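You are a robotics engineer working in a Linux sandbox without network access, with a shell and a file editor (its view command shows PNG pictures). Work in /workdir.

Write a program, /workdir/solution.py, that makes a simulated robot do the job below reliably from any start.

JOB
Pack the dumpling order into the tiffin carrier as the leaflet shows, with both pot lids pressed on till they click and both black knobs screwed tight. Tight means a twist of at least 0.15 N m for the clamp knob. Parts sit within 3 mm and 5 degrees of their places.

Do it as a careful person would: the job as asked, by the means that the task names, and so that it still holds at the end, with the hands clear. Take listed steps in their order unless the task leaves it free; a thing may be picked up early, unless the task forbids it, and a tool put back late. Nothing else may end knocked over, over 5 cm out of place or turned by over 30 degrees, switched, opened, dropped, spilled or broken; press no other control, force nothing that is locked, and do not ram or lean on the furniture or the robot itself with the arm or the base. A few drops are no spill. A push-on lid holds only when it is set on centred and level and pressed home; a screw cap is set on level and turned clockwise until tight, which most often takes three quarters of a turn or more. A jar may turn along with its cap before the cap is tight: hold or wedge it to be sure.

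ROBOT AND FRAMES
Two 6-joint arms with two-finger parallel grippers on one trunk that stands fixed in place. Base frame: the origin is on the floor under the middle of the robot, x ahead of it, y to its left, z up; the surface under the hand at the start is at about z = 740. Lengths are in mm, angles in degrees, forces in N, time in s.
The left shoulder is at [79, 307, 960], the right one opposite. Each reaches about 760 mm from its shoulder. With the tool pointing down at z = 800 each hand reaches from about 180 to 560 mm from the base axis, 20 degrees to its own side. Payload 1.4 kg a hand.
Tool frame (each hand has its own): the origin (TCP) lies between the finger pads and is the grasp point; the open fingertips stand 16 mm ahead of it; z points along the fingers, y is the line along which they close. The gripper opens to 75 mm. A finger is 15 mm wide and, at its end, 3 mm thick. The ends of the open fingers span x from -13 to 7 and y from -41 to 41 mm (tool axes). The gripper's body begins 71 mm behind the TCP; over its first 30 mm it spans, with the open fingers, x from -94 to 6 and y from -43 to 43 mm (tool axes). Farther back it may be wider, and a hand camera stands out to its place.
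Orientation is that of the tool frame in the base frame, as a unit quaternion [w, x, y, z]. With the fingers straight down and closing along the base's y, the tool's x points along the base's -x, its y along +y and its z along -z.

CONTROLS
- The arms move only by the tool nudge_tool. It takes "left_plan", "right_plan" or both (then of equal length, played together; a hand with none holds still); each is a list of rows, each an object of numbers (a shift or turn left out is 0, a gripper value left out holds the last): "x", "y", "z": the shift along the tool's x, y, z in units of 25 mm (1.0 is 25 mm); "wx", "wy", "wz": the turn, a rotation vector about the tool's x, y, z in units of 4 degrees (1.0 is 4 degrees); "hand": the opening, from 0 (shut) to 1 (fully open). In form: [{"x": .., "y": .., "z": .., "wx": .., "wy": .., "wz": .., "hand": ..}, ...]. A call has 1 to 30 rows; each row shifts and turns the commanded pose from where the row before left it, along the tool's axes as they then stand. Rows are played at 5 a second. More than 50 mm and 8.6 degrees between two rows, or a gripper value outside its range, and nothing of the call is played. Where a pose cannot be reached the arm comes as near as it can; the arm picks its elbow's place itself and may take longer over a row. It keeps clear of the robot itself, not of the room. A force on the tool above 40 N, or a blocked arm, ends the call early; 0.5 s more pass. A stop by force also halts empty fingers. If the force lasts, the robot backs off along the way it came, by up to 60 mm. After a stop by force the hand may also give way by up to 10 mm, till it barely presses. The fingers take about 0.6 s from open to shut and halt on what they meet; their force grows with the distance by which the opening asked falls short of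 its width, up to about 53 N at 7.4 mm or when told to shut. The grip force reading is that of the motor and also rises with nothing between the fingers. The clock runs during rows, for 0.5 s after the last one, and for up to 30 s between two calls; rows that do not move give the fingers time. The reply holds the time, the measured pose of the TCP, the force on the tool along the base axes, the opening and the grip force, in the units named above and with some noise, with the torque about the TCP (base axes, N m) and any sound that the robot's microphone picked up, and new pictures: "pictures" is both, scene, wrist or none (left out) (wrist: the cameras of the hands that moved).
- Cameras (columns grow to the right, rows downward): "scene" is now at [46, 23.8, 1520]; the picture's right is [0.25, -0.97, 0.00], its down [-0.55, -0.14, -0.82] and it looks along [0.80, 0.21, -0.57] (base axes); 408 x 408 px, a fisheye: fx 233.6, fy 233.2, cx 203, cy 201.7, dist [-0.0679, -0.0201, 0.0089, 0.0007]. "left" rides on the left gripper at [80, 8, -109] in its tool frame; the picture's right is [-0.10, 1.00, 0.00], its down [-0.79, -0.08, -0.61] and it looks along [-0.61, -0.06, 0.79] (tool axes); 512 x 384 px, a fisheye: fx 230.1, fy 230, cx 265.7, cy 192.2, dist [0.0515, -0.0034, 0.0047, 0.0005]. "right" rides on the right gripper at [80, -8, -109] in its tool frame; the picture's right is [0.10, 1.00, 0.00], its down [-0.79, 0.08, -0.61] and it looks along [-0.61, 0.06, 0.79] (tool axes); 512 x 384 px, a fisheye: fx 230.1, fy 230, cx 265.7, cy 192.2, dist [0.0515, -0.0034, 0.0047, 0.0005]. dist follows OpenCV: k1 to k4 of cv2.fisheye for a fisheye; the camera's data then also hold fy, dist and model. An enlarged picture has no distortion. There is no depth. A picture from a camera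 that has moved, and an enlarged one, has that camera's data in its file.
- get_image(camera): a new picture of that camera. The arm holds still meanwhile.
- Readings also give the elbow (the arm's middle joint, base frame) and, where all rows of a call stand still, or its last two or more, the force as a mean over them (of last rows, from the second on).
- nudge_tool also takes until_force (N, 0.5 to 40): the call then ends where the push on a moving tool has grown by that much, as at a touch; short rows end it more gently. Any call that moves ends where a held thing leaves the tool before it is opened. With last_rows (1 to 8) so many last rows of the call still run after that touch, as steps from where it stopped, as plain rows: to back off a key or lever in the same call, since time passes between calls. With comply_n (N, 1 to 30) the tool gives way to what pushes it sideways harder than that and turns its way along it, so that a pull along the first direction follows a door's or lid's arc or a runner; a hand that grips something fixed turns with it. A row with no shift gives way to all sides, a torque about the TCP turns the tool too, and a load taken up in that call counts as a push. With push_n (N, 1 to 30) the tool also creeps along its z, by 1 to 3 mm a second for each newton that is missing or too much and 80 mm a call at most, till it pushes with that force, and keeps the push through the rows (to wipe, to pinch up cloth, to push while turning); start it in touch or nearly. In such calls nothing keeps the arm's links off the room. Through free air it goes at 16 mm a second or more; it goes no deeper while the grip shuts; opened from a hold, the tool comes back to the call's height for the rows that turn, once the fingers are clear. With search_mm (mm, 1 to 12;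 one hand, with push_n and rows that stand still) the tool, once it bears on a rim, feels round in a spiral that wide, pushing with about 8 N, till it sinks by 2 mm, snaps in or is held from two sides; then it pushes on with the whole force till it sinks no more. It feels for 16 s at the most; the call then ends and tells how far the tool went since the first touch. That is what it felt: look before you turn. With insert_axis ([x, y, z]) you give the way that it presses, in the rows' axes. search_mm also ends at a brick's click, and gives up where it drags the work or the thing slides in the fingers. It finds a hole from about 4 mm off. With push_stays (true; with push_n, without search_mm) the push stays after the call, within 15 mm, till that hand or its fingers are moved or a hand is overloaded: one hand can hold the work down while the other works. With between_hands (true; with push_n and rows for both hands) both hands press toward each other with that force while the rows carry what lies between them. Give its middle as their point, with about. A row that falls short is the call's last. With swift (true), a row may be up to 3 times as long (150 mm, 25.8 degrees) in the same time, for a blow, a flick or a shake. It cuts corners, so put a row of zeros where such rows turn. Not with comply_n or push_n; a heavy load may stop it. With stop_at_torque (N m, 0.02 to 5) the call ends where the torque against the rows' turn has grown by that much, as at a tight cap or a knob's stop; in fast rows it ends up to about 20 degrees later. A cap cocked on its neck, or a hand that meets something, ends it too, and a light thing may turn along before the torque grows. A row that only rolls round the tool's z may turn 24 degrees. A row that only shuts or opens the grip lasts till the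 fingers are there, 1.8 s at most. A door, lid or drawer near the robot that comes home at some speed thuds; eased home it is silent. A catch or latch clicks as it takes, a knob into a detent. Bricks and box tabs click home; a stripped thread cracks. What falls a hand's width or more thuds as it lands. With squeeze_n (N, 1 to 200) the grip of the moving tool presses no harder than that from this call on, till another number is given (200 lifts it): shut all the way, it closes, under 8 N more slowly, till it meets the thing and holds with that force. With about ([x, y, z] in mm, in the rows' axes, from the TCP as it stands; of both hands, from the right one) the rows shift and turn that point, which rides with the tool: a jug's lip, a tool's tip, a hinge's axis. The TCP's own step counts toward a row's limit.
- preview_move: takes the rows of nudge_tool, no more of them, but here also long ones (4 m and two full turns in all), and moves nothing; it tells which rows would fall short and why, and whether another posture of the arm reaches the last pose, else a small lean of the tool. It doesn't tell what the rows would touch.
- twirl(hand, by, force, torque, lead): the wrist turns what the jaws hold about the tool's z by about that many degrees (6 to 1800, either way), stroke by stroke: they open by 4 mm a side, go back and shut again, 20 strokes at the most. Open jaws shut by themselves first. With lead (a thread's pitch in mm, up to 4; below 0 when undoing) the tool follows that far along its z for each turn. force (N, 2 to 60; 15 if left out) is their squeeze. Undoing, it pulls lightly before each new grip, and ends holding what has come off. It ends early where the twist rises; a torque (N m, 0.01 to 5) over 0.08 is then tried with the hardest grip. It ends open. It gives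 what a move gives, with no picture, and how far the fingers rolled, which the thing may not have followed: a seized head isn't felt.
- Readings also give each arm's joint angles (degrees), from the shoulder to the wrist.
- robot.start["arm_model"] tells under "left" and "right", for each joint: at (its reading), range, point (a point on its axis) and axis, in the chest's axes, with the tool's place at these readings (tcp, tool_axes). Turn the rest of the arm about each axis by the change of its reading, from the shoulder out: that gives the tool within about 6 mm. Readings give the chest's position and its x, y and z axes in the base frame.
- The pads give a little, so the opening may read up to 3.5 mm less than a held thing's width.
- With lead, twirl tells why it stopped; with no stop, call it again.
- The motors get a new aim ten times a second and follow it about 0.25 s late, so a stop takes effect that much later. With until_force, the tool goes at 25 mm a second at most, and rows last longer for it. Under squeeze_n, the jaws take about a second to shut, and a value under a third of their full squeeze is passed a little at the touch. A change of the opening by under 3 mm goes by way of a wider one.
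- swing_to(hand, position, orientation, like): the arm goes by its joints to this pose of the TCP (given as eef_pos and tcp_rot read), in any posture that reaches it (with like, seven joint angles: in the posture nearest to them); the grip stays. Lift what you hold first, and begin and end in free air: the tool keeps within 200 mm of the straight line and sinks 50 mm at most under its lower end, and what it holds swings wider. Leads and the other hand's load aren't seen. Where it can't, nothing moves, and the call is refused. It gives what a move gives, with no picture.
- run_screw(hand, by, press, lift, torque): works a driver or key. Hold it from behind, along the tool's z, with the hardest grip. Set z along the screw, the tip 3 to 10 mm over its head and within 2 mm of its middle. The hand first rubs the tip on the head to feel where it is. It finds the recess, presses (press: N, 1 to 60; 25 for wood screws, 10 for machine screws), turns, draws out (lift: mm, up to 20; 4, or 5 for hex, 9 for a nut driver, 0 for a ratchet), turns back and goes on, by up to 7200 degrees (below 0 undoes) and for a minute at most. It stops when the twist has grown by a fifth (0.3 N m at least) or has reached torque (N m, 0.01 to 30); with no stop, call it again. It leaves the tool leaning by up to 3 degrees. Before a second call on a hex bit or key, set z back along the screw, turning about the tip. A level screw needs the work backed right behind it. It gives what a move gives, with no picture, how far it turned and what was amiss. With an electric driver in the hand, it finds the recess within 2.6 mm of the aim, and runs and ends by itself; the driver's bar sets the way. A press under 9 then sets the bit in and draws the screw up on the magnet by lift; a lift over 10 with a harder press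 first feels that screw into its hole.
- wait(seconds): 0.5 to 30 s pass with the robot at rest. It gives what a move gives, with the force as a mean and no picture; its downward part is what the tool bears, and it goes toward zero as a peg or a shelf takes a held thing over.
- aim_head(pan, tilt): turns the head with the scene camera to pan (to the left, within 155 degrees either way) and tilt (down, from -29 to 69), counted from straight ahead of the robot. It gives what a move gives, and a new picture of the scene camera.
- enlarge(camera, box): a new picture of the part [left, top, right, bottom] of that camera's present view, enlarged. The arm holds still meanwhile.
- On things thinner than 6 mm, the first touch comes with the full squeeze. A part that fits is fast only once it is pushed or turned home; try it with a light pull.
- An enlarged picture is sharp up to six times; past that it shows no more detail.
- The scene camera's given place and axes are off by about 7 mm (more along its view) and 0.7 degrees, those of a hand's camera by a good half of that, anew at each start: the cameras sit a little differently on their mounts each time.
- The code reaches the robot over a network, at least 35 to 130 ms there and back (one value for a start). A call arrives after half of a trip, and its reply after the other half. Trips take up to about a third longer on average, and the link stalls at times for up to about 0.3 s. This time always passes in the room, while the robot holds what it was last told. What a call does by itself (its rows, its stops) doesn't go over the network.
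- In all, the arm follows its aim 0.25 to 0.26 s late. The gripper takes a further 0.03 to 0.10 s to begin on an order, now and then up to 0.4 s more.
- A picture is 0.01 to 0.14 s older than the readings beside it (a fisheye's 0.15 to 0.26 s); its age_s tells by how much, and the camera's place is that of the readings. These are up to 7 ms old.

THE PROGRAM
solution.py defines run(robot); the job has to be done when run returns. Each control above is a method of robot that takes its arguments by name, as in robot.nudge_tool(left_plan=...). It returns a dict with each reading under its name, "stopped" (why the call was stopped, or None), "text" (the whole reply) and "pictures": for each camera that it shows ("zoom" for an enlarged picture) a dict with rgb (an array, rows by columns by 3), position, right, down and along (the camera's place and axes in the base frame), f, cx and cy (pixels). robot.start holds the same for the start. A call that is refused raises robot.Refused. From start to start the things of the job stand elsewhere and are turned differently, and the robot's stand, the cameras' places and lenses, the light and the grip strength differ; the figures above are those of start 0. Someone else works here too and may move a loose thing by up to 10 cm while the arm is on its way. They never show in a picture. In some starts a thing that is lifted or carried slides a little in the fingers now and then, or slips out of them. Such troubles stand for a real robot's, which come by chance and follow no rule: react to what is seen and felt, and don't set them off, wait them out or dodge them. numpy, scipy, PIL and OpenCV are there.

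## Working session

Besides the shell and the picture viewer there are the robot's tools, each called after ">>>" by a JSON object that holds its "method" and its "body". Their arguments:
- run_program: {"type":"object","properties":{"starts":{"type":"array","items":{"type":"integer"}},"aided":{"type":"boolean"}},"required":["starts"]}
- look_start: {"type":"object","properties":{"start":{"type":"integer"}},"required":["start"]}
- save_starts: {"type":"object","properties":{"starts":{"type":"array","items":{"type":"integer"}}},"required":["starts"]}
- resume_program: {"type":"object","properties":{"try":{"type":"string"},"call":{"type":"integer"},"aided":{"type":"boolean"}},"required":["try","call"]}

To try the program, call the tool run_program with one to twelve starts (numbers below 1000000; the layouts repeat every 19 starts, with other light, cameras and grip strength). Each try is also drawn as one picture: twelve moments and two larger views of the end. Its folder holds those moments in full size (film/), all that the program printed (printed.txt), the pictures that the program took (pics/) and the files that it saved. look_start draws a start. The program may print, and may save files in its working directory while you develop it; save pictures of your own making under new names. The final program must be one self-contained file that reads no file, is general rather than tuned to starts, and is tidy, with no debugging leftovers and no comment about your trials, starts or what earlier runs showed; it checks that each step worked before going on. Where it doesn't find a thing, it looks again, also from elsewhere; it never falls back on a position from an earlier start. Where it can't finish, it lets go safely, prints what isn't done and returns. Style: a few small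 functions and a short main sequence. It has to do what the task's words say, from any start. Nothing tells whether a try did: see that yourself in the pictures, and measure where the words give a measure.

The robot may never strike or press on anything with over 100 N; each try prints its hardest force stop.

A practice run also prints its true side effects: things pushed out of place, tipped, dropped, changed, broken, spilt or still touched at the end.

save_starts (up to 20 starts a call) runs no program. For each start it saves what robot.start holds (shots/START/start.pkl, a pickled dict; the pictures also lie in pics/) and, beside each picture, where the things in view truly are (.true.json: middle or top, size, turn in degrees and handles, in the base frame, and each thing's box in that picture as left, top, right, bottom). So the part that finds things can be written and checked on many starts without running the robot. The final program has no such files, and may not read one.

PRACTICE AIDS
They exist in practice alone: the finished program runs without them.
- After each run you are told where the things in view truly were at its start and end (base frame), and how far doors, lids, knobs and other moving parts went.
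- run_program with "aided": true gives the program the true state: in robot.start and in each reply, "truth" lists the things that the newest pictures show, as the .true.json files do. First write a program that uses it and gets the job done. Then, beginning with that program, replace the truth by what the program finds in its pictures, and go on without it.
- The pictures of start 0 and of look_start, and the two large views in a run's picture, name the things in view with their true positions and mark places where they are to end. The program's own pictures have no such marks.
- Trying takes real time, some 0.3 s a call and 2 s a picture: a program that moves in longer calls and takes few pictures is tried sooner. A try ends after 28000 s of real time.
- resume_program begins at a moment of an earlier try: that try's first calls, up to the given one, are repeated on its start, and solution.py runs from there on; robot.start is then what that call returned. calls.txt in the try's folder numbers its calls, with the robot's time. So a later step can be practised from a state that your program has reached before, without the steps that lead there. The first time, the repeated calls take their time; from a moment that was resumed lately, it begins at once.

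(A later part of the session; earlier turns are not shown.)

```bash
cd /workdir; cat src/g_plan.py
```

```text
# ---------------------------------------------------------------- grasps, and ways to carry things

# pick: the tool on the thing as it lies; hold: the same once the closing fingers have drawn it in line.
Grasp = collections.namedtuple("Grasp", "pick hold opening cost")
Way = collections.namedtuple("Way", "arm grasp goal cost")
NEAR, WIDE = 2.0, 10.0      # clearance where the hand has looked, and on its way
# For things gripped from above: their width, and how high the fingertips stay above their foot.
TOP_GRIPS = {"parcel": (28, 7.5), "pot": (38, 9), "dish": (35, 9), "lid": (45, 2), "knob": (26, 3.5), "cover": (23, 4.5)}


def attitude(yaw=0, pitch=0, lean=0):
    """Tool axes: pitched about the line along which the fingers close, and that line leaning."""
    return rot(0, 0, yaw) @ rot(lean, 0, 0) @ rot(0, -pitch, 0) @ DOWN


def from_above(kind, x, R):
    width, floor = TOP_GRIPS[kind]
    tips = box((-7, 7), (-width / 2 - 3, width / 2 + 3), [5]) @ R.T
    return backed(pose((x, 0, floor - tips[:, 2].min()), R), 11)


def tin_grasps():
    """One long wall between the fingers; a leaning hand reaches farther, and tips the empty tin up as it shuts."""
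    for side, flip, x, pitch, lean in itertools.product(
            (0, 180), (0, 180), (0, -20, 20, -32, 32, -55, 55), (0, -10, 10, -20, 20, -32, 32, 45), (0, 10, 20, 30, 38, 44)):
        rim, depth = flat(0, 0, 0, side) @ pose((x, -41, TIN_HEIGHT)), min(25, 28 * np.cos(np.radians(lean)))
        hold, slant = backed(pose(R=attitude(flip, pitch)), 16 - depth), depth * np.tan(np.radians(lean))
        yield Grasp(rim @ pose(R=rot(lean, 0, 0)) @ pose((0, -slant / 2, 0)) @ hold, rim @ hold, max(18, slant + 10),
                    abs(x) / 40 + abs(pitch) / 25 + (lean / 25) ** 2)


def handle_grasps():
    for yaw, x, pitch, lean in itertools.product((0, 180), (0, -15, 15), (0, -15, 15, -30, 30), range(-72, 73, 8)):
        hold = backed(pose((x, 0, 34.7), attitude(yaw, pitch, lean)), 4)
        yield Grasp(hold, hold, 28, abs(x) / 20 + abs(pitch) / 25 + (lean / 45) ** 2)


def long_grasps(kind, offsets):
    """Across a parcel or the cover's ridge; fingers that come askew turn it as they shut."""
    manners = [(askew, 0, 11) for askew in (0, -20, 20, -35, 35, -45, 45)] + [(0, lean, 5) for lean in (0, -7, 7)]
    for yaw, x, pitch, (askew, lean, spare) in itertools.product(
            (0, 180), offsets, (0, -10, 10, -20, 20, -30, 30, 38, 45), manners):
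        hold, a = from_above(kind, x, attitude(yaw, pitch)), np.radians(abs(askew))
        pick = flat(x, 0, 0, askew) @ flat(-x, 0, 0) @ from_above(kind, x, attitude(yaw, pitch, lean))
        yield Grasp(pick, hold, (TOP_GRIPS[kind][0] + 18 * np.sin(a)) / np.cos(a) + spare,
                    abs(x) / 2 / max(offsets) + (pitch / 25) ** 2 + abs(askew) / 15 + abs(lean) / 4 + (11 - spare) / 4)


def round_grasps(kind):
    for yaw, pitch in itertools.product(range(0, 360, 15), (0, -10, 10, -20, 20, 30, 38, 44, 49)):
        hold = from_above(kind, 0, attitude(yaw, pitch))
        yield Grasp(hold, hold, TOP_GRIPS[kind][0] + 12, abs(pitch) / 15)


@functools.lru_cache(None)
def grasps(kind):
    """All grasps of a kind of thing, as one Grasp of arrays."""
    family = (tin_grasps() if "tin" in kind else handle_grasps() if kind == "handle"
              else long_grasps(kind, (0, -14, 14)) if kind == "parcel"
              else long_grasps(kind, (0, -25, 25, -55, 55)) if kind == "cover" else round_grasps(kind))
    return Grasp(*map(np.array, zip(*family)))


def clearance(world, arm, q, width, ignore, load=None):
    """For each set of joint angles, how far the arm and its load (points in the tool frame) keep from everything."""
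    forearm, wrist, tool = arm.model(q)
    hand = np.vstack([hand_shape(round(width)).cloud(7), CAMERA_SHAPE.cloud(9)])
    parts = [(forearm, FOREARM_SHAPE.cloud(20), 12), (wrist, WRIST_SHAPE.cloud(20), 12),
             (tool, hand, .04 * norm(hand, axis=1) - .7)] + [(tool, load, 0)] * (load is not None)
    points = np.concatenate([apply(T, cloud) for T, cloud, _ in parts], 1)
    gaps = points[..., 2] - world.ground[cells_of(points)] + NEAR - 1
    low = points[..., 2] < TABLE + ROD_TOP + 35
    some, least = points[low], gaps[low]
    for thing in world.things:
        corners = apply(thing.T, thing.shape.corners)
        near = ((some > corners.min(0) - 30) & (some < corners.max(0) + 30)).all(1)
        if thing is not ignore and near.any():
            least[near] = np.minimum(least[near], thing.distance(some[near]))
    gaps[low] = least
    return (gaps - np.concatenate([np.broadcast_to(play, len(cloud)) for _, cloud, play in parts])).min(1)


def way_out(world, arm, T, width, ignore, load=None, least=-2.0):
    """How far the hand must draw back from T (straight up, with a load) to be in the open; None if it can't."""
    steps = np.arange(0, 200, 8.0)
    poses = backed(T, steps) if load is None else shifted(T, np.outer(steps, UP))
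    q = arm.joints(poses)
    blocked = (arm.room(poses) < min(least, 0)) | (clearance(world, arm, q, width, ignore) < least)
    count = np.argmax(np.r_[blocked, True])
    if count > 4:
        free = clearance(world, arm, q[4:count], width, None if load is None else ignore, load) > WIDE + 1
        return steps[4 + free.argmax()] if free.any() else None


def load_of(thing, hold):
    return apply(inv(hold), thing.shape.cloud(9))


def strain(arm, T):
    """A cost for poses near the end of the arm's reach."""
    room = np.minimum(arm.room(T), arm.room(shifted(T, 32 * UP)))
    return np.where(room > 1, (np.maximum(16 - room, 0) / 9) ** 2, np.inf)


def find_way(world, thing, goals, upright=False, tries=250):
    """The easiest arm, grasp and goal (of poses, each with a cost) for carrying the thing in one go."""
    family, start = grasps(thing.kind), thing.T
    poses, extra = map(np.array, zip(*goals))
    usable = ~(upright & (family.hold[:, 2, 2] > -.999))
    costs = np.full((len(world.arms), len(family.cost), len(goals)), np.inf)
    for table, arm in zip(costs, world.arms):
        first = family.cost + strain(arm, start @ family.pick) + .3 * (arm is not world.busy)
        rows = np.isfinite(first) & usable
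        table[rows] = first[rows, None] + extra + strain(arm, poses @ family.hold[rows, None])
    checked = set()
    for _ in range(tries):
        a, g, k = np.unravel_index(costs.argmin(), costs.shape)
        if np.isinf(costs[a, g, k]):
            return None
        arm, grasp = world.arms[a], Grasp(*(column[g] for column in family))
        if (a, g) not in checked and not can_stop(world, arm, thing, start, grasp.pick, grasp):
            costs[a, g] = np.inf
        elif can_stop(world, arm, thing, poses[k], grasp.hold, grasp._replace(opening=release_width(thing))):
            return Way(arm, grasp, k, costs[a, g, k])
        checked.add((a, g))
        costs[a, g, k] = np.inf


def release_width(thing):
    return TOP_GRIPS[thing.kind][0] + 5 if thing.kind in TOP_GRIPS else 24 if thing.kind == "handle" else 12


def can_stop(world, arm, thing, T, tool, grasp):
    """Whether the hand gets to and from the thing at T, both empty and with it."""
    start, thing.T = thing.T, T
    try:
        return all(way_out(world, arm, T @ tool, grasp.opening, thing, load, NEAR) for load in (None, load_of(thing, grasp.hold)))
    finally:
        thing.T = start


def free_spots(world, thing, reserved=()):
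    """Places on the table with room round them for the thing, those near it and within easy reach first."""
    others = [other for other in world.things if other is not thing]
    room = np.where(world.ground > TABLE, 0, distance_from(others + list(reserved)))
    room[:int((world.bounds[0] + 10 - CORNER[0]) / CELL)] = 0
    yaws = range(0, 180, 15 if thing.shape.size > 50 else 45) if thing.shape.period else [0]
    spots = np.array([flat(0, 0, TABLE, yaw) for yaw in yaws])
    spots = shifted(spots[:, None], box(np.arange(world.bounds[0] + 25, 720, 12), np.arange(-480, 520, 12), [0])).reshape(-1, 4, 4)
    space = room[cells_of(apply(spots, thing.shape.cloud(12)))].min(1)
    x, y = spots[:, :2, 3].T
    costs = (norm(spots[:, :2, 3] - thing.at[:2], axis=1) / 150 + np.maximum(np.hypot(x - 60, abs(y) - 300) - 470, 0) / 20
             + np.maximum(32 - space, 0) / 8 + np.maximum(world.bounds[0] + 50 - x, 0) / 20)
    costs[space < 16] = np.inf
    while np.isfinite(costs.min()):
        best = spots[costs.argmin()]
        yield best
        costs[(norm(spots[:, :2, 3] - best[:2, 3], axis=1) < 30) & (spots[:, :2, 0] @ best[:2, 0] > .9)] = np.inf


def alike(thing, T):
    """The poses in which the thing looks as it does at T."""
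    return [T @ flat(0, 0, 0, yaw) for yaw in range(0, 360, thing.shape.period or 15)]


def route(world, arm, end, width):
    """Joint angles that take the arm and its load from where it is to end, round everything."""
    held, start = arm.held, arm.target
    in_hand = inv(arm.hand.T) @ held.T if held else None
    load = load_of(held, inv(in_hand)) if held else None
    ends = np.array([start, end])
    margin = min(WIDE, clearance(world, arm, ends, width, held, load).min() - 2)

    def vias(q):
        T = arm.model(q)[2]
        inward = unit(np.r_[np.array([60, 300 * SIDES[arm.side]]) - T[:2, 3], 0])
        shifts = [up * UP + pull * inward for up in (20, 0, 50, 90, 130, 170, 230) for pull in (0, 50, 110, 180)]
        return np.clip(arm.joints(shifted(T, np.array(shifts))), *LIMITS.T)

    @functools.lru_cache(None)
    def is_free(i, j):
        q = sweep(stops[i], stops[j], 1.2)
        if held:
            path, usual = arm.model(q)[2] @ in_hand, arm.model(ends)[2] @ in_hand
            if (tilt_of(path).max() > tilt_of(usual).max() + 15
                    or path[:, 0, 3].min() < min(world.bounds[0] + 10, usual[:, 0, 3].min() - 15)):
                return False
        gaps = clearance(world, arm, q, width, held, load)
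        return gaps.min() > margin + 6 * (min(i, j) > 1)

    stops = np.vstack([ends, vias(start), vias(end)])
    places = np.c_[arm.model(stops)[2][:, :3, 3], stops]
    lengths, half = norm(places[:, None] - places, axis=-1), len(stops) // 2 + 1
    for i, j in sorted(itertools.product(range(2, half), range(half, len(stops))),
                       key=lambda ij: lengths[0, ij[0]] + lengths[ij] + lengths[ij[1], 1]):
        if is_free(0, i) and is_free(j, 1) and is_free(i, j):
            legs = [sweep(stops[a], stops[b], 3 if held else 4.5) for a, b in ((0, i), (i, j), (j, 1))]
            return np.vstack([np.vstack([leg, leg[-1]]) for leg in legs])
    raise Setback("no free path for the %s hand" % arm.side)


# ---------------------------------------------------------------- where the carrier is packed

def plate_gap(path, thing):
    """How near the frame's plate comes to the thing on its way through these poses."""
    points = apply(inv(np.array(path)), apply(thing.T, thing.shape.cloud(12)))
    return norm(np.maximum(abs(points[..., :2]) - (75, 9.3), 0), axis=-1).min() - 31


def plan_station(world, frame):
    """A path for the frame to a place that both hands reach from above, and the things in its way."""
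    options, start = [], frame.T
    yaw = yaw_of(start) + wrap(90 - yaw_of(start), 180)
    nearest = max(world.bounds[0] + 42, 370)
    for x, y, turn in itertools.product(np.arange(nearest, max(nearest, 430) + 1, 15), range(-30, 31, 15), (0, .5, .85)):
        end = flat(x, y, TABLE, yaw)
        via = flat(start[0, 3] + turn * (x - start[0, 3]), start[1, 3], TABLE, yaw) if turn else start
        path = between(start, via, 12, 2) + between(via, end, 12, 2)
        blockers = [thing for thing in world.things if thing is not frame and not thing.parent and (
            plate_gap(path, thing) < min(14, plate_gap([start], thing) - 3)
            or plate_gap([end], thing) < (14 if thing.shape.size > 50 else 36))]
        cost = sum(6 if thing.shape.size > 50 else 1 for thing in blockers) + abs(y) / 30 + max(x - 400, 0) / 40 + turn / 5
        options.append((cost, path, blockers))
    return min(options, key=lambda option: option[0])[1:]


def rod_grasp(world, arm, frame, path):
    """How this hand holds the rod on its side all along the path, in the frame's axes."""
    poses, x = np.array([frame.T] + path[::3] + path[-1:]), ROD * SIDES[arm.side] * np.sign(frame.T[1, 0])
    options = []
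    for heading, pitch in itertools.product(range(0, 61, 10), range(20, 76, 5)):
        hold = backed(pose((x, 0, 112), attitude(-np.sign(frame.T[1, 0]) * 90 - SIDES[arm.side] * heading, pitch)), 2)
        options.append((strain(arm, poses @ hold).max() + pitch / 40 + abs(heading - 25) / 40, hold))
    for cost, hold in sorted(options, key=lambda option: option[0]):
        if (np.isfinite(cost) and way_out(world, arm, frame.T @ hold, 30, frame, least=NEAR)
                and clearance(world, arm, arm.joints(poses @ hold), 30, frame).min() > WIDE):
            return hold
    raise Setback("the %s hand can't reach its rod" % arm.side)


def seats(thing, holder, x, z):
    """The poses, relative to the holder, in which the thing may be set down at x and z, each with a cost."""
    if thing.kind != "parcel":
        return [(T, 0) for T in alike(thing, flat(x, 0, z))]
    return [(T @ pose(R=rot(roll, pitch, 0)), (abs(roll) + abs(pitch)) / 8)
            for T in alike(thing, flat(x, 0, z, 90)) for roll in (0, -6, 6) for pitch in (0, -5, 5)]
```

```bash
cd /workdir; cat src/h_moves.py src/i_main.py
```

```text
# ---------------------------------------------------------------- picking up and setting down

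# For each kind: the squeeze, and the width of what lies between the fingers.
GRIPS = {"parcel": (3, 23.5), "pot": (15, 38), "dish": (15, 35), "lid": (25, 45), "knob": (25, 25.7),
         "cover": (40, 23), "handle": (40, 14.4), "frame": (200, 5.8)}
TIN_GRIP = (200, 2.8)


def expect(condition, trouble):
    if not condition:
        raise Setback(trouble)


def go(arm, goal, step=20.0, **options):
    stopped = arm.move(goal, step, **options)
    expect(not stopped, stopped)


def park(world, arm):
    if abs(arm.target - PARKED).max() > 5:
        stopped = arm.follow(route(world, arm, PARKED, arm.width))
        expect(not stopped, stopped)


def travel(world, arm, goal, opening=None):
    stopped = arm.follow(route(world, arm, arm.aim(goal), opening or arm.width), opening=opening)
    expect(not stopped, stopped)


def use(world, arm):
    """Gets the other arm out of this one's way."""
    for other in world.arms:
        if other is not arm:
            park(world, other)
    world.busy = arm


def see(world, arm, thing, shift, close=()):
    """Looks at a thing that lies flat and may be off by about shift."""
    free = {thing: level(shift, shift * 30 / thing.shape.size * bool(thing.shape.period))}
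    share, seen = world.look(arm, free, close, max(6, 1.6 * shift))[thing]
    expect(share > .4 and seen > 8, "the %s is not where it was" % thing.kind)


def reach_for(world, arm, thing, tool, opening):
    """Brings the open fingers round the thing, to the pose tool in its frame."""
    back = way_out(world, arm, thing.T @ tool, opening, thing)
    expect(back, "no room for the hand at the %s" % thing.kind)
    travel(world, arm, backed(thing.T @ tool, back), opening)
    see(world, arm, thing, 4)
    arm.arrive(backed(thing.T @ tool, 26), 1.5)
    see(world, arm, thing, 1.5)
    go(arm, thing.T @ tool, 7)
    if arm.miss(thing.T @ tool) > 1.4:
        arm.trim(.6)
        arm.arrive(thing.T @ tool, 1.4, tries=2)


def pick_up(world, arm, thing, grasp):
    use(world, arm)
    reach_for(world, arm, thing, grasp.pick, grasp.opening)
    tool, (force, width) = thing.T @ grasp.pick, GRIPS.get(thing.kind, TIN_GRIP)
    up = way_out(world, arm, tool, grasp.opening, thing, load_of(thing, grasp.hold)) or 40
    arm.pads.local = pose(apply(inv(arm.hand.T), tool[:3, 3]) * (1, 0, 1))
    arm.grip(0, force)
    expect(max(width - 5, 1.2) < arm.width < width + 4, "the fingers missed the %s" % thing.kind)
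    arm.held, thing.parent, thing.local = thing, arm.pads, inv(grasp.hold)
    if thing.kind == "parcel":
        thing.shape = parcel_shape(arm.width + .5)
    go(arm, shifted(tool, up * UP), 10)
    arm.trim()
    check_held(world, arm, 2)


def check_held(world, arm, play=1, close=(), free={}):
    """Measures how the thing lies in the fingers."""
    thing = arm.held
    share, _ = world.look(arm, {arm.pads: SLIDE * (play, 1, play, 1, play, 1), **free}, close, 4 + 2 * play)[thing]
    expect(share > .35, "the %s has slipped" % thing.kind)


def holding_at(arm, T):
    """The tool's pose at which what it holds is at T."""
    return T @ inv(arm.held.T) @ arm.hand.T


def clearance_over(world, arm, T):
    """How far above T the held thing is in the open; None if the hand can't lift it there."""
    tool = holding_at(arm, T)
    return way_out(world, arm, tool, arm.width, arm.held, load_of(arm.held, inv(T) @ tool))


def bring(world, arm, goal):
    """Carries the held thing to the open air over its goal."""
    up = clearance_over(world, arm, goal)
    expect(up, "no room to set the %s down" % arm.held.kind)
    travel(world, arm, holding_at(arm, shifted(goal, up * UP)))


def align(world, arm, holder, seat, height, tolerance, close=False):
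    """Holds the thing over its seat (a pose in the holder's frame), by eye."""
    thing = arm.held
    ends = [(x, 0, 0) for x in (-1, 1)] * np.array(thing.shape.corners[:, 0].max() * .9 * bool(thing.shape.period))
    for k in range(6):
        spots = [(apply(thing.T, end + (0, 0, 12)), 70) for end in np.unique(ends, axis=0)] if close and k else ()
        check_held(world, arm, close=spots)
        tool, spots = holding_at(arm, shifted(holder.T @ seat, height * UP)), apply(inv(arm.hand.T) @ thing.T, ends)
        if k and arm.miss(tool, spots) < tolerance:
            return
        arm.arrive(tool, .8 * tolerance, spots)


def let_go(world, arm, holder, seat):
    """Opens the fingers and draws them back; should they meet something as they open, it tries a little higher."""
    thing = arm.held
    for _ in range(3):
        if arm.grip(release_width(thing)) > release_width(thing) - 2:
            break
        arm.grip(0, GRIPS.get(thing.kind, TIN_GRIP)[0])
        go(arm, shifted(arm.true(arm.target), 2.5 * UP))
    arm.held, arm.bias, thing.shape = None, arm.bias * .3, SHAPES[thing.kind]
    thing.parent, thing.local = None if holder is ROOM else holder, seat
    go(arm, backed(arm.hand.T, way_out(world, arm, arm.hand.T, arm.width, thing) or 56), 9)


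def is_home(world, arm, thing):
    """Whether a thing that the rods or a pot centre has gone all the way down."""
    seat, spots = thing.local, thing.shape.corners * (1, 1, 0)
    close = [(apply(thing.T, (0, 0, 10)), 2.4 * thing.shape.size)]
    share, _ = world.look(arm, {thing: np.array([.7, .7, 3, 2, 2, .5 * bool(thing.shape.period)])}, close)[thing]
    proud, thing.local = (apply(thing.local, spots)[:, 2] - seat[2, 3]).max(), seat
    return share > .4 and proud < 3.5


def set_down(world, arm, holder, seat):
    """Sets the held thing on the table or into a tin."""
    bring(world, arm, holder.T @ seat)
    if holder is ROOM:
        check_held(world, arm)
        arm.arrive(holding_at(arm, shifted(seat, 10 * UP)), 2)
    else:
        align(world, arm, holder, seat, 10, 1.2)
    go(arm, holding_at(arm, holder.T @ seat), 4)
    thing = arm.held
    let_go(world, arm, holder, seat)
    see(world, arm, thing, 2.5)


def thread(world, arm, frame, seat):
    """Lowers the held thing's two eyes over the rods, down to its seat."""
    thing = arm.held
    eyes = np.array([(x, 0, EYE_TOP - 3 if "tin" in thing.kind else 0) for x in (-ROD, ROD)])
    above = ROD_TOP - eyes[0, 2] - seat[2, 3]
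    bring(world, arm, frame.T @ seat)
    for _ in range(6):
        align(world, arm, frame, seat, above + 4, .8, close=True)
        go(arm, holding_at(arm, shifted(frame.T @ seat, (above - 10) * UP)), 2.5)
        check_held(world, arm, 2, [(p, 70) for p in apply(thing.T, eyes)])
        at = apply(inv(frame.T) @ thing.T, eyes)
        if at[:, 2].max() < ROD_TOP - 4.5 and norm(abs(at[:, :2]) - (ROD, 0), axis=1).max() < 3:
            break
        go(arm, shifted(arm.hand.T, 14 * UP), 5)
    else:
        raise Setback("the %s won't go onto the rods" % thing.kind)
    for height in [*np.arange(above - 50, 10, -45), 6, -2]:
        go(arm, holding_at(arm, shifted(frame.T @ seat, height * UP)), 5)
        check_held(world, arm)
    let_go(world, arm, frame, seat)
    if not is_home(world, arm, thing):
        thing.attach(None)


ROOM = Thing("room", np.eye(4))


def put_aside(world, thing, reserved):
    spots = itertools.islice(free_spots(world, thing, reserved), 12)
    goals = [(T, k / 4) for k, spot in enumerate(spots) for T in alike(thing, spot)]
    way = goals and find_way(world, thing, goals)
    if way:
        pick_up(world, way.arm, thing, way.grasp)
        set_down(world, way.arm, ROOM, goals[way.goal][0])
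    return bool(way)


def draw_frame(world, frame, path):
    """Draws the frame along the path with a hand on each rod."""
    holds = {arm: rod_grasp(world, arm, frame, path) for arm in world.arms}
    for arm, hold in holds.items():
        reach_for(world, arm, frame, hold, 30)
    for arm in holds:
        arm.grip(0)
        expect(3 < arm.width < 8, "the fingers missed a rod")
    play({arm: [arm.aim(shifted(T @ hold, 6 * UP)) for T in path[:1] + path] for arm, hold in holds.items()})
    for arm in holds:
        arm.trim()
    play({arm: [arm.aim(shifted(path[-1] @ hold, z * UP)) for z in (6, 6, 3, 0, -3)] for arm, hold in holds.items()})
    shift = np.mean([arm.hand.at - (path[-1] @ hold)[:3, 3] for arm, hold in holds.items()], 0)
    frame.T = shifted(path[-1], shift * (1, 1, 0))
    for arm in holds:
        arm.grip(30)
        arm.bias = arm.bias * 0
    for arm in holds:
        go(arm, backed(arm.hand.T, way_out(world, arm, arm.hand.T, 30, frame) or 56), 9)
        see(world, arm, frame, 6)


def fetch_frame(world):
    frame = world.of_kind("frame")[0]
    path, blockers = plan_station(world, frame)
    reserved = [Thing("frame", T) for T in [*path[::2], *shifted(path[-1], box((-20, 20), (-20, 20), [0]))]]
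    while blockers:
        moved = next((thing for thing in blockers if put_aside(world, thing, reserved)), None)
        expect(moved, "the frame's way can't be cleared")
        blockers.remove(moved)
    draw_frame(world, frame, path)


# ---------------------------------------------------------------- the job

Step = collections.namedtuple("Step", "kind holder x z")
LEAFLET = [Step("blue tin", "frame", 0, PLATE), *(Step("parcel", "blue tin", x, TIN_FLOOR) for x in BAYS),
           Step("yellow tin", "frame", 0, PLATE + TIN_HEIGHT), *(Step("parcel", "yellow tin", x, TIN_FLOOR) for x in BAYS),
           Step("red tin", "frame", 0, PLATE + 2 * TIN_HEIGHT), Step("dish", "red tin", 0, TIN_FLOOR),
           *(Step("pot", "red tin", x, TIN_FLOOR) for x in RINGS), *(Step("lid", "red tin", x, 17) for x in RINGS),
           Step("cover", "frame", 0, 110), Step("handle", "frame", 0, 112.5),
           *(Step("knob", "frame", x, 147) for x in (-ROD, ROD))]


def fills(thing, step):
    """Whether the thing lies at the step's place."""
    if thing.kind != step.kind or not thing.parent or thing.parent.kind != step.holder:
        return False
    turn = wrap(yaw_of(thing.local) - 90 * (thing.kind == "parcel"), 180) * bool(thing.shape.period)
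    return norm(thing.local[:3, 3] - (step.x, 0, step.z)) < 2.4 and abs(turn) < 4


def open_steps(world):
    return [step for step in LEAFLET if not any(fills(thing, step) for thing in world.things)]


def choose(world, step):
    """The thing that is easiest to bring to the step's place, with its way and its seat."""
    holder, choices = world.of_kind(step.holder)[0], []
    for thing in world.of_kind(step.kind):
        if not any(fills(thing, other) for other in LEAFLET):
            options = seats(thing, holder, step.x, step.z)
            way = find_way(world, thing, [(holder.T @ T, cost) for T, cost in options], step.kind == "knob")
            if way:
                choices.append((way.cost - 99 * bool(thing.parent), thing, way, options[way.goal][0]))
    expect(choices, "no %s can be brought" % step.kind)
    return min(choices, key=lambda choice: choice[0])[1:]


def pack(world, step):
    thing, way, seat = choose(world, step)
    holder = world.of_kind(step.holder)[0]
    pick_up(world, way.arm, thing, way.grasp)
    (thread if step.holder == "frame" else set_down)(world, way.arm, holder, seat)
    expect(fills(thing, step), "the %s is not in its place" % step.kind)


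def outlook(arm, x, y, z, pitch=0, roll=0):
    """A pose from which the hand's camera overlooks the table; y and roll count toward the arm's own side."""
    side = SIDES[arm.side]
    return pose((x, y * side, z), attitude(-8 * side, pitch) @ rot(0, 0, roll * side))


def get_ready(world):
    """Finds the parts, and learns where the hands and their cameras truly are."""
    play({arm: sweep(arm.q, PARKED, 5) for arm in world.arms})
    world.survey()
    for arm in world.arms:
        world.find_fingertips(arm)
        arm.follow(sweep(arm.q, arm.aim(outlook(arm, 430, 220, 940)), 5))
        world.find_bearings(arm)
        for T in (outlook(arm, 560, 250, 920, pitch=30), outlook(arm, 480, 260, 900, roll=75)):
            travel(world, arm, T)
            world.look(arm, reach=10)
        park(world, arm)


def lay_down(world, arm):
    """Puts the held thing on the nearest free spot that the hand reaches."""
    thing = arm.held
    for spot in itertools.islice(free_spots(world, thing), 60):
        for T in sorted(alike(thing, spot), key=lambda T: strain(arm, holding_at(arm, T))):
            if np.isfinite(strain(arm, holding_at(arm, T))) and clearance_over(world, arm, T):
                return set_down(world, arm, ROOM, T)
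    raise Setback("no room for the %s" % thing.kind)


def withdraw(world, arm):
    """Ends whatever the hand was doing: it lays down what it still holds, opens and parks."""
    thing = arm.held
    if thing:
        force, width = GRIPS.get(thing.kind, TIN_GRIP)
        if arm.grip(0, force) > max(width - 5, 1.2):
            go(arm, shifted(arm.hand.T, (clearance_over(world, arm, thing.T) or 20) * UP), 6)
            check_held(world, arm, 5)
            lay_down(world, arm)
        else:
            arm.held = None
            world.forget(thing)
    if abs(arm.target - PARKED).max() > 5:
        arm.grip(min(arm.width + 8, 75))
        if clearance(world, arm, arm.q[None], arm.width, None)[0] < WIDE:
            go(arm, backed(arm.hand.T, 40), 8)
        park(world, arm)
        arm.reset()


def find_missing(world):
    """Looks for what the scene camera didn't find with the hands' cameras."""
    for arm, (x, y) in itertools.product(world.arms, ((480, 120), (480, 380), (380, 200))):
        if world.missing():
            use(world, arm)
            travel(world, arm, outlook(arm, x, y, 960, pitch=15), 75)
            world.look(arm)
            world.seek(TopView([arm.snap()], world.bounds))
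    expect(not world.missing(), "not found: %s" % ", ".join(world.missing()))


def take_stock(world):
    for arm in world.arms:
        withdraw(world, arm)
    world.survey()
    find_missing(world)


def frame_is_near(world):
    frame = world.of_kind("frame")[0]
    return (frame.at[0] < max(world.bounds[0] + 42, 430) + 20 and abs(frame.at[1]) < 50
            and abs(wrap(yaw_of(frame.T) - 90, 180)) < 15)


def work(world):
    """Does the open steps in order, and takes stock after each setback. Returns when done or getting nowhere."""
    setbacks, unsure = collections.Counter(), bool(world.missing())
    while (steps := open_steps(world)) and setbacks[steps[0]] < 4:
        try:
            if unsure:
                take_stock(world)
                unsure = False
            elif len(world.stack()) == 1 and not frame_is_near(world):
                fetch_frame(world)
            else:
                pack(world, steps[0])
        except (Setback, world.robot.Refused) as trouble:
            print("Setback:", trouble)
            setbacks[steps[0]] += 1
            unsure = True


def run(robot):
    world = World(robot)
    get_ready(world)
    work(world)
    for arm in world.arms:
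        withdraw(world, arm)
    for step in open_steps(world):
        print("Not done: %s in the %s" % step[:2])
```

```bash
cd /workdir/dev; cat load.py rec.py xp.py exp.py ed.py js.py b1.py
```

```text
import glob,sys,pickle,time,json
sys.path.insert(0,'/workdir/dev')
for f in sorted(glob.glob('/workdir/src/*.py')): exec(compile(open(f).read(),f,'exec'))
from view import *
np.set_printoptions(precision=2,suppress=True,linewidth=170)
def overlay(view,things,others,scale=2,gain=130):
    im=cv2.resize(np.clip(view.rgb*gain,0,255).astype(np.uint8),None,fx=scale,fy=scale,interpolation=cv2.INTER_CUBIC)
    for t in things:
        p,n,l=view.edges(t,others)
        if len(p)==0: continue
        W=apply(t.T,p); off,cl,sc=view.match(W,n@t.T[:3,:3].T,l,1.5)
        for uv,o,c,s in zip(view.pixels(W),off,cl,sc):
            ok=c>.5 and abs(o)<2*np.hypot(.35/s,.2)+.2
            cv2.circle(im,tuple((((uv+.5)*scale-.5)*16).astype(int)),14,(0,255,255) if ok else (255,0,255),-1,cv2.LINE_AA,4)
    return im
def from_truth(truth):
    out=[]
    for t in truth:
        n=t['name']; c=t['centre']
        k={'carrier frame':'frame','steamed leaf parcel':'parcel','sauce tin':'red tin','sauce pot':'pot','chilli dish':'dish','tin cover':'cover','carrying handle':'handle','sauce pot lid':'lid','parcel tin':'blue tin' if c[1]>100 else 'yellow tin'}.get(n,n)
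        out.append(Thing(k,flat(c[0],c[1],t['foot_top_z'][0],t['yaw'])))
    return out
exec(compile(open('/workdir/dev/rec.py').read(),'rec.py','exec'))
exec(compile(open('/workdir/dev/xp.py').read(),'xp.py','exec'))
"""development only: records calls, saves overlays and checkpoints"""
import os,pickle,time,copy
class Recorder:
    def __init__(s,robot,n=0): s._r=robot; s.start=robot.start; s.Refused=robot.Refused; s.n=n; s.f=open('calls.pkl','wb'); s.t=robot.start.get('time',0)
    def __getattr__(s,name):
        if name.startswith('__'): raise AttributeError(name)
        def f(**k):
            t0=time.time(); r=getattr(s._r,name)(**k); s.n+=1; s.t=r.get('time',s.t)
            pickle.dump((s.n,name,k,{a:b for a,b in r.items() if a!='pictures'},time.time()-t0),s.f); s.f.flush()
            if r.get('stopped'): print('   [%d] stopped:'%s.n,r['stopped'][:110])
            if 'sound' in r['text'].lower() or 'heard' in r['text'].lower(): print('   [%d]'%s.n,[l for l in r['text'].split('\n') if 'sound' in l.lower() or 'heard' in l.lower()])
            return r
        return f
    def __getstate__(s): return {'n':s.n}
    def __setstate__(s,d): s.__dict__.update(d)
def calls(run):
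    out=[]
    with open(glob.glob(f'/workdir/runs/{run}*/calls.pkl')[0],'rb') as f:
        while True:
            try: out.append(pickle.load(f))
            except EOFError: return out
def checkpoint(world,name):
    v=world.__dict__.pop('views',None)
    pickle.dump(world,open(name+".pkl","wb")); world.views=v; pass
def restore(robot,run,name):
    w=pickle.load(open(glob.glob(f'/workdir/runs/{run}*/{name}.pkl')[0],'rb')); R=Recorder(robot,w.robot.n); w.robot=R
    for t in w.things: t.shape=SHAPES[t.kind]
    for a in w.arms: a.robot=R; a.parts[0].shape,a.parts[1].shape=FOREARM_SHAPE,WRIST_SHAPE
    return w
def shot(world,name,views=None,things=None):
    ims=[overlay(v,things or world.things,world.hiders(),1) for v in (views or world.views)]
    H=max(i.shape[0] for i in ims); ims=[np.pad(i,((0,H-i.shape[0]),(0,0),(0,0))) for i in ims]
    cv2.imwrite('%04d_%s.jpg'%(world.robot.n,name),np.hstack(ims)[...,::-1],[1,90])
def tool(x,y,z,heading=0,tilt=0,roll=0):
    return pose((x,y,z),rot(0,0,heading)@rot(0,-tilt,0)@rot(0,0,roll)@DOWN)
fmt=lambda v:'['+' '.join('%.1f'%x for x in v)+']'
def dump(w,a,name):
    vs=[({**{k:x for k,x in v.picture.items() if k!='rgb'},'png':cv2.imencode('.png',v.picture['rgb'])[1]},v.camera.T,v.camera is w.head) for v in w.views if hasattr(v,'picture')]
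    pickle.dump(dict(views=vs,things=[(t.kind,t.T,t is a.held,t.parent.kind if t.parent else None) for t in w.things],arms=[([p.T for p in b.parts],b.width,b is a) for b in w.arms]),open('%04d_%s.look'%(w.robot.n,name),'wb'))
def undump(f):
    d=pickle.load(open(f,'rb')); parts=[]; things=[]
    for Ts,width,me in d['arms']:
        ps=[Thing('part',T) for T in Ts]
        for p,sh in zip(ps,(FOREARM_SHAPE,WRIST_SHAPE,hand_shape(round(width)))): p.shape,p.margin=sh,1.5
        parts+=ps
        if me: hand,wd=ps[2],width
    for k,T,held,par in d['things']:
        t=Thing(k,T,hand if held else None); t.held,t.par=held,par; things.append(t)
        if held and k=='parcel': t.shape=parcel_shape(wd+.5)
    views=[View({**p,'rgb':cv2.imdecode(p['png'],1)},Thing('camera',T,None if sc else hand)) for p,T,sc in d['views']]
    return views,things,things+parts,hand
def hook():
    v0=View.__init__
    def vi(s,p,c): v0(s,p,c); s.picture=p
    View.__init__=vi
    import inspect,traceback
    g=globals(); look0,arrive0,survey0=World.look,Arm.arrive,World.survey
    def look(w,a,free={},close=(),reach=6.):
        h=a.hand.T; old={t:t.local for t in list(free)+([a.pads] if a.held else [])}; sh=look0(w,a,free,close,reach)
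        name='_'.join(f.function for f in inspect.stack(0)[2:0:-1])
        print('[%d] %s %.2f'%(w.robot.n,name,agreement(sh)),a.side[0],fmt(gap(h,a.hand.T)),*[f'| {t.kind} {sh[a.held if t is a.pads else t][0]:.2f} {fmt(gap(np.eye(4) if t is a.pads else T,t.local))}' for t,T in old.items()],
              *['LOW %s %.2f/%d'%(t.kind,*v) for t,v in sh.items() if v[0]<.25 and v[1]>25],flush=True); shot(w,name); dump(w,a,name); return sh
    def arrive(a,G,tol,spots=((0,0,0),),tries=6):
        n=a.robot.n; arrive0(a,G,tol,spots,tries); print('    arrive %d miss %.1f'%(a.robot.n-n,a.miss(G,spots)),fmt(gap(G,a.hand.T)) if a.miss(G,spots)>tol else '')
    def survey(w):
        old={t:t.at for t in w.things}; survey0(w)
        print('[%d] survey'%w.robot.n,len(w.things),w.missing(),*(['new %s %s'%(t.kind,fmt([*t.at,yaw_of(t.T)])) for t in w.things if t not in old] if old else []),*['gone %s %s'%(t.kind,fmt(p)) for t,p in old.items() if t not in w.things],flush=True)
    fu0=World.follow_up
    def fu(w,t,v): p=t.at; fu0(w,t,v); print('   follow_up',t.kind,fmt(p),'->',fmt(t.at))
    World.look,Arm.arrive,World.survey,World.follow_up=look,arrive,survey,fu
    log=open('log.txt','w'); import builtins
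    def pr(*a,**k):
        builtins.print(*a,file=log,flush=True)
        if str(a[0]).startswith(('Setback','Not done','t=','!')): builtins.print(*a)
    g['print']=pr
    def wrapf(name,before=None,after=None):
        f=g[name]
        def h(*a,**k):
            if before: before(*a,**k)
            r=f(*a,**k)
            if after: after(*a,**k)
            return r
        g[name]=h
    def bp(w,step): print('== step',LEAFLET.index(step),step.kind,step.x,flush=True); checkpoint(w,'s%d_%d'%(LEAFLET.index(step),w.robot.n))
    wrapf('pack',bp)
    wrapf('fetch_frame',lambda w:checkpoint(w,'fetch_%d'%w.robot.n))
    wrapf('draw_frame',lambda w,f,p:(print('== draw',fmt([*f.at,yaw_of(f.T)]),'->',fmt(p[-1][:2,3])),checkpoint(w,'draw_%d'%w.robot.n)),lambda w,f,p:print('   frame',fmt([*f.at,yaw_of(f.T)])))
    ih=g['is_home']
    def ih2(w,a,t): r=ih(w,a,t); print('-- home',t.kind,r); return r
    g['is_home']=ih2
    wrapf('take_stock',lambda w:checkpoint(w,'stock_%d'%w.robot.n))
    wrapf('pick_up',lambda w,a,t,gr:print('-- pick',t.kind,fmt([*t.at,yaw_of(t.T)]),a.side,'cost %.1f tilt %.0f'%(gr.cost,180-tilt_of(t.T@gr.pick)),fmt(gr.hold[:3,3]),flush=True),lambda w,a,t,gr:print('   width',a.width))
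    def al(w,a,holder,seat): t=a.held; g['_last']=t
    wrapf('set_down',al,lambda w,a,holder,seat:print('-- lies',_last.kind,fmt([*_last.local[:3,3],yaw_of(_last.local)]),'world',fmt([*_last.at,yaw_of(_last.T)]),flush=True))
def final(w):
    print('t=%.0f calls %d'%(w.robot.t,w.robot.n)); checkpoint(w,'end')
    for t in w.things:
        if t.parent or t.kind=='frame': print('  ',t.kind,fmt([*t.at,yaw_of(t.T)]),fmt([*t.local[:3,3],yaw_of(t.local)]))
ALL=np.array([5,5,5,5,5,5.])
hook()
def experiment(robot):
    del LEAFLET[12:]
    w=World(Recorder(robot)); get_ready(w); work(w)
    for a in w.arms: withdraw(w,a)
    final(w)
def sub(name,*pairs):
    import glob
    p=glob.glob('/workdir/src/%s*'%name)[0] if len(name)<3 else '/workdir/dev/'+name
    s=open(p).read()
    for a,b in zip(pairs[::2],pairs[1::2]):
        assert s.count(a)==1,(name,s.count(a),a[:80])
        s=s.replace(a,b)
    open(p,'w').write(s)
def fn(name,start,new,end=None):
    """replaces the def that begins with start (up to the next def/class/constant at the same indent)"""
    import glob,re
    p=glob.glob('/workdir/src/%s*'%name)[0]; s=open(p).read()
    assert s.count(start)==1,(name,s.count(start),start)
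    a=s.index(start); ind=len(start)-len(start.lstrip())
    m=re.compile(r'\n\n+ {0,%d}\S'%ind).search(s,a); b=m.start() if m else len(s.rstrip())
    s=s[:a]+new.strip('\n')+s[b:] if new.strip() else s[:a].rstrip('\n')+s[b:]
    open(p,'w').write(s)
import sys,glob,cv2,numpy as np
run=glob.glob(f'/workdir/runs/{sys.argv[1]}*')[0]; cols=int(sys.argv[2]); fs=[f for p in sys.argv[3:] for f in sorted(glob.glob(f'{run}/*{p}*.jpg'))]
ims=[]
for f in fs:
    im=cv2.imread(f)
    for k in range(0,im.shape[1],512):
        t=im[:,k:k+512].copy(); cv2.putText(t,f.split('/')[-1][:-4],(4,16),0,.5,(0,0,255),1); ims.append(t)
H=max(i.shape[0] for i in ims); out=np.zeros((H*((len(ims)+cols-1)//cols),512*cols,3),np.uint8)
for j,im in enumerate(ims): out[j//cols*H:j//cols*H+im.shape[0],j%cols*512:j%cols*512+im.shape[1]]=im
cv2.imwrite('/workdir/pics/a.png',out); print(len(ims))
from load import *
def rel(f,tin_kind):
    views,things,hid,hand=undump(f); tin=[t for t in things if t.kind==tin_kind][0]
    if not tin.par: return
    ps=[t for t in things if t.par==tin_kind and t.kind=='parcel']
    if not ps or norm(views[0].camera.at-tin.at)>290: return
    sh=fit(views[:1],[tin],hid,{hand:np.array([5,5,5,2,2,2.])},3)
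    out='%s cam %s tin %.2f'%(os.path.basename(f)[:18],fmt(apply(inv(tin.T),views[0].camera.at).round()),sh[tin][0])
    for p in ps:
        s=fit(views[:1],[p],hid,{p:level(5,5)},5)[p]; L=inv(tin.T)@p.T; out+=' | %s %.2f/%d'%(fmt([*L[:2,3],wrap(yaw_of(L)-90,180)]),*s)
    print(out)
for run in sys.argv[1:]:
    print(run)
    for f in sorted(glob.glob(f'/workdir/runs/{run}/*see.look')): 
        if int(os.path.basename(f)[:4])<370: rel(f,'blue tin')
```

View /workdir/start0/pics/000_scene.png

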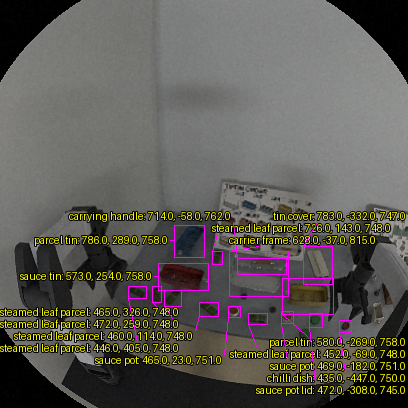

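```bash
cd /workdir; ls pics | head -80; ls runs/021_start7 | grep -v -e jpg -e look | head -40; cat dev/ba2.py | head -80; cat dev/dims.json | head -30; du -sh runs; df -h . | tail -1
```

```text
a.png
all.png
b.png
calls.pkl
calls.txt
draw_135.pkl
end.pkl
fetch_30.pkl
film
film.png
log.txt
pics
printed.txt
s0_160.pkl
s1_227.pkl
s2_249.pkl
s2_305.pkl
s3_328.pkl
s4_357.pkl
s5_433.pkl
s5_472.pkl
s6_508.pkl
s7_530.pkl
s8_563.pkl
s9_606.pkl
s9_637.pkl
s9_650.pkl
s9_660.pkl
solution.py
stock_291.pkl
stock_314.pkl
stock_459.pkl
stock_620.pkl
stock_637.pkl
stock_650.pkl
from ba import *
data=pickle.load(open(sys.argv[1],'rb')); setshapes(data)
names=list(D); D0=dict(D)
for it,span in enumerate(eval(sys.argv[2])):
    alt={}
    for k in SHAPES:
        if k in('blue tin','red tin'): pass
        for n in names:
            s=mk(k,{**D,n:D[n]+.3})
            if s.edges.shape!=SHAPES[k].edges.shape or not np.allclose(s.edges,SHAPES[k].edges): alt[k,n]=s
    idx={n:i for i,n in enumerate(names)}; N=len(names); prior=[1/2**2]*N; upd=[]
    def new(key,sig):
        global N
        if key not in idx: idx[key]=N; N+=len(sig); prior.extend(1/np.maximum(sig,1e-3)**2); upd.append(key)
        return idx[key]
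    rows=[];off=[];wt=[];kinds=[]
    for run,(things,groups) in data.items():
        for cam,hand,views,info in groups:
            if info and info['s']<.3: continue
            node=hand or cam; ci=new(node,[10,10,10,3,3,3])
            for v in views:
                li=new((run,info['h'] if info else 'scene',v.dist is not None),[2,.5,3,3,.01]); v.key=(run,info['h'] if info else 'scene',v.dist is not None)
                for t in things:
                    if not v.shows(apply(t.T,t.shape.corners[::7]),-30).any(): continue
                    p,n,l=v.edges(t,things+([hand] if hand else []))
                    if len(p)<5: continue
                    W=apply(t.T,p); Nw=n@t.T[:3,:3].T; o,c,sc=v.match(W,Nw,l,span); ti=new(t,[.6,.6,0,0,0,.6] if t.kind!='knob' else [5,5,0,0,0,0])
                    J=np.zeros((len(p),6+6+5)); cols=[*range(ti,ti+6),*range(ci,ci+6),*range(li,li+5)]
                    J[:,:6]=np.c_[Nw,np.radians(np.cross(W-t.at,Nw))]; J[:,6:12]=-np.c_[Nw,np.radians(np.cross(W-node.at,Nw))]
                    uv=v.pixels(W); tg=unit(v.pixels(W+np.cross(Nw,unit(W-cam.at)))-uv); ac=tg[:,::-1]*(1,-1); ac*=np.sign(((v.pixels(W+Nw)-uv)*ac).sum(1))[:,None]
                    e=uv-v.centre; k=v.f[0]/230
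                    J[:,12]=(e*ac).sum(1)*.01/sc; J[:,13]=e[:,1]*ac[:,1]*.01/sc; J[:,14]=k*ac[:,0]/sc; J[:,15]=k*ac[:,1]/sc
                    J[:,16]=(e*ac).sum(1)*((e/v.f)**2).sum(1)/sc*(v.dist is not None)
                    sh=t.shape; ex=[]
                    for (kk,nn),s in alt.items():
                        if kk!=t.kind: continue
                        t.shape=s; p2,n2,l2=v.edges(t,[])
                        if len(p2)==0: continue
                        d,j=cKDTree(np.c_[p2,n2*5,l2*9]).query(np.c_[p,n*5,l*9])
                        mid=unit(n+n2[j]); ex.append(np.clip(((p2[j]-p)*mid).sum(1)/.3,-1.2,1.2)*(d<4)); cols.append(idx[nn])
                    t.shape=sh
                    J=np.column_stack([J]+ex); noise=np.hypot(.35/sc,.15)
                    rows.append((cols,J)); off.append(o); wt.append(c/noise**2/(1+(o/np.hypot(noise,span*.25))**2)**2*.1); kinds.append((t.kind,(c*(abs(o)<2*np.hypot(.35/sc,.2)+.2)).sum(),len(o)))
    H=np.diag(np.array(prior)); b=np.zeros(N)
    for (cols,J),o,w in zip(rows,off,wt):
        H[np.ix_(cols,cols)]+=J.T*w@J; b[cols]+=J.T@(w*o)
    x=np.linalg.solve(H,b); sd=np.sqrt(np.diag(np.linalg.inv(H)))
    for n in names: D[n]=float(D[n]+np.clip(x[idx[n]],-1.5,1.5))
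    for key in upd:
        i=idx[key]
        if isinstance(key,tuple):
            for things,groups in [data[key[0]]]:
                for g in groups:
                    for v in g[2]:
                        if getattr(v,'key',None)==key:
                            v.lens=getattr(v,'lens',0)+x[i:i+5]; v.centre=v.centre+x[i+2:i+4]*v.f[0]/230; v.f=v.f*(1+.01*x[i])*(1,1+.01*x[i+1]); last=v
                            if v.dist is not None: v.dist=v.dist+[x[i+4],0,0,0]
            if it==len(eval(sys.argv[2]))-1: print(key,last.lens.round(3).tolist())
        else: key.T=shifted(key.T,x[i:i+3],x[i+3:i+6])
    setshapes(data)
    print(it,{k:round(sum(a for kk,a,b in kinds if kk==k)/sum(b for kk,a,b in kinds if kk==k),2).item() for k in SHAPES},flush=True)
print({n:round(D[n],1) for n in names})
json.dump(D,open('/workdir/dev/dims.json','w')); pickle.dump(data,open('/tmp/groups3.pkl','wb'))
{"rod": 95.99340697079721, "rodtop": 150.3886122265191, "rodd": 5.690091821594256, "tipd": 4.097079948691401, "tiph": 2.05375365204531, "pl": 212.2715408070882, "pw": 80.7654951498182, "pr": 30.927618043904072, "pz": 4.905227183719803, "tl": 167.25127017986398, "tw": 81.14501241171793, "tr": 14.922038035316145, "tb": -0.7032035616792159, "rl": 167.70644810267012, "rw": 81.60749506073934, "rr": 14.760410104950044, "rz": 33.92657038625958, "rho": 1.3516176297257432, "eyed": 18.79476024820487, "eyet": 26.818624259765386, "eyeb": 26.447096158962026, "hole": 5.952398834550215, "cl": 166.32832086262235, "cw": 80.44750820376825, "cr": 14.61160013186153, "cz": 2.7447184984419906, "col": 170.87282291776808, "cow": 86.15859614560372, "cor": 16.847362378636856, "coz": 3.6215246867493653, "ceye": 18.339951575074384, "cet": 2.4892871578895464, "chole": 6.822037743339746, "sw": 9.293436905820744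, "st": 3.1256054155963087, "gd": 14.362690662767967, "gl": 33.95957609488888, "gz": 34.6968480582119, "heye": 20.75485738746851, "hhole": 6.820068891985593, "pl0": 64.19374032176111, "pw0": 22.165433645723454, "pl1": 67.38373421400964, "pw1": 26.87936388498252, "pl2": 67.13506071552074, "pw2": 27.655480575337783, "pl3": 61.90892242241134, "pw3": 26.462030766798886, "pl4": 51.30954320855326, "pw4": 20.595524505297462, "pz4": 13.846783338051868, "potd": 38.23930877876001, "potz": 8.587071889643672, "pott": 21.165863079197354, "potf": 33.25716640791504, "sauce": 33.81187656200993, "saucez": 20.9674002395475, "dishd": 34.97906269909896, "dishf": 24.536864221471916, "dishz": 10.236366025774435, "disht": 20.068311693766663, "lid0": 44.67344519939547, "lid1": 45.03394918215857, "lidt": 9.353449432409612, "lidm": 8.611057503712386, "lid2": 44.0702334318504, "kd": 25.722205455345467, "kh": 18.675971375919286, "kz": 5.621592424796341, "kt": 13.334094748470985, "khole": 5.904858712084463}3.0G	runs
/dev/vda        252G  4.5G   77G   6% /
```

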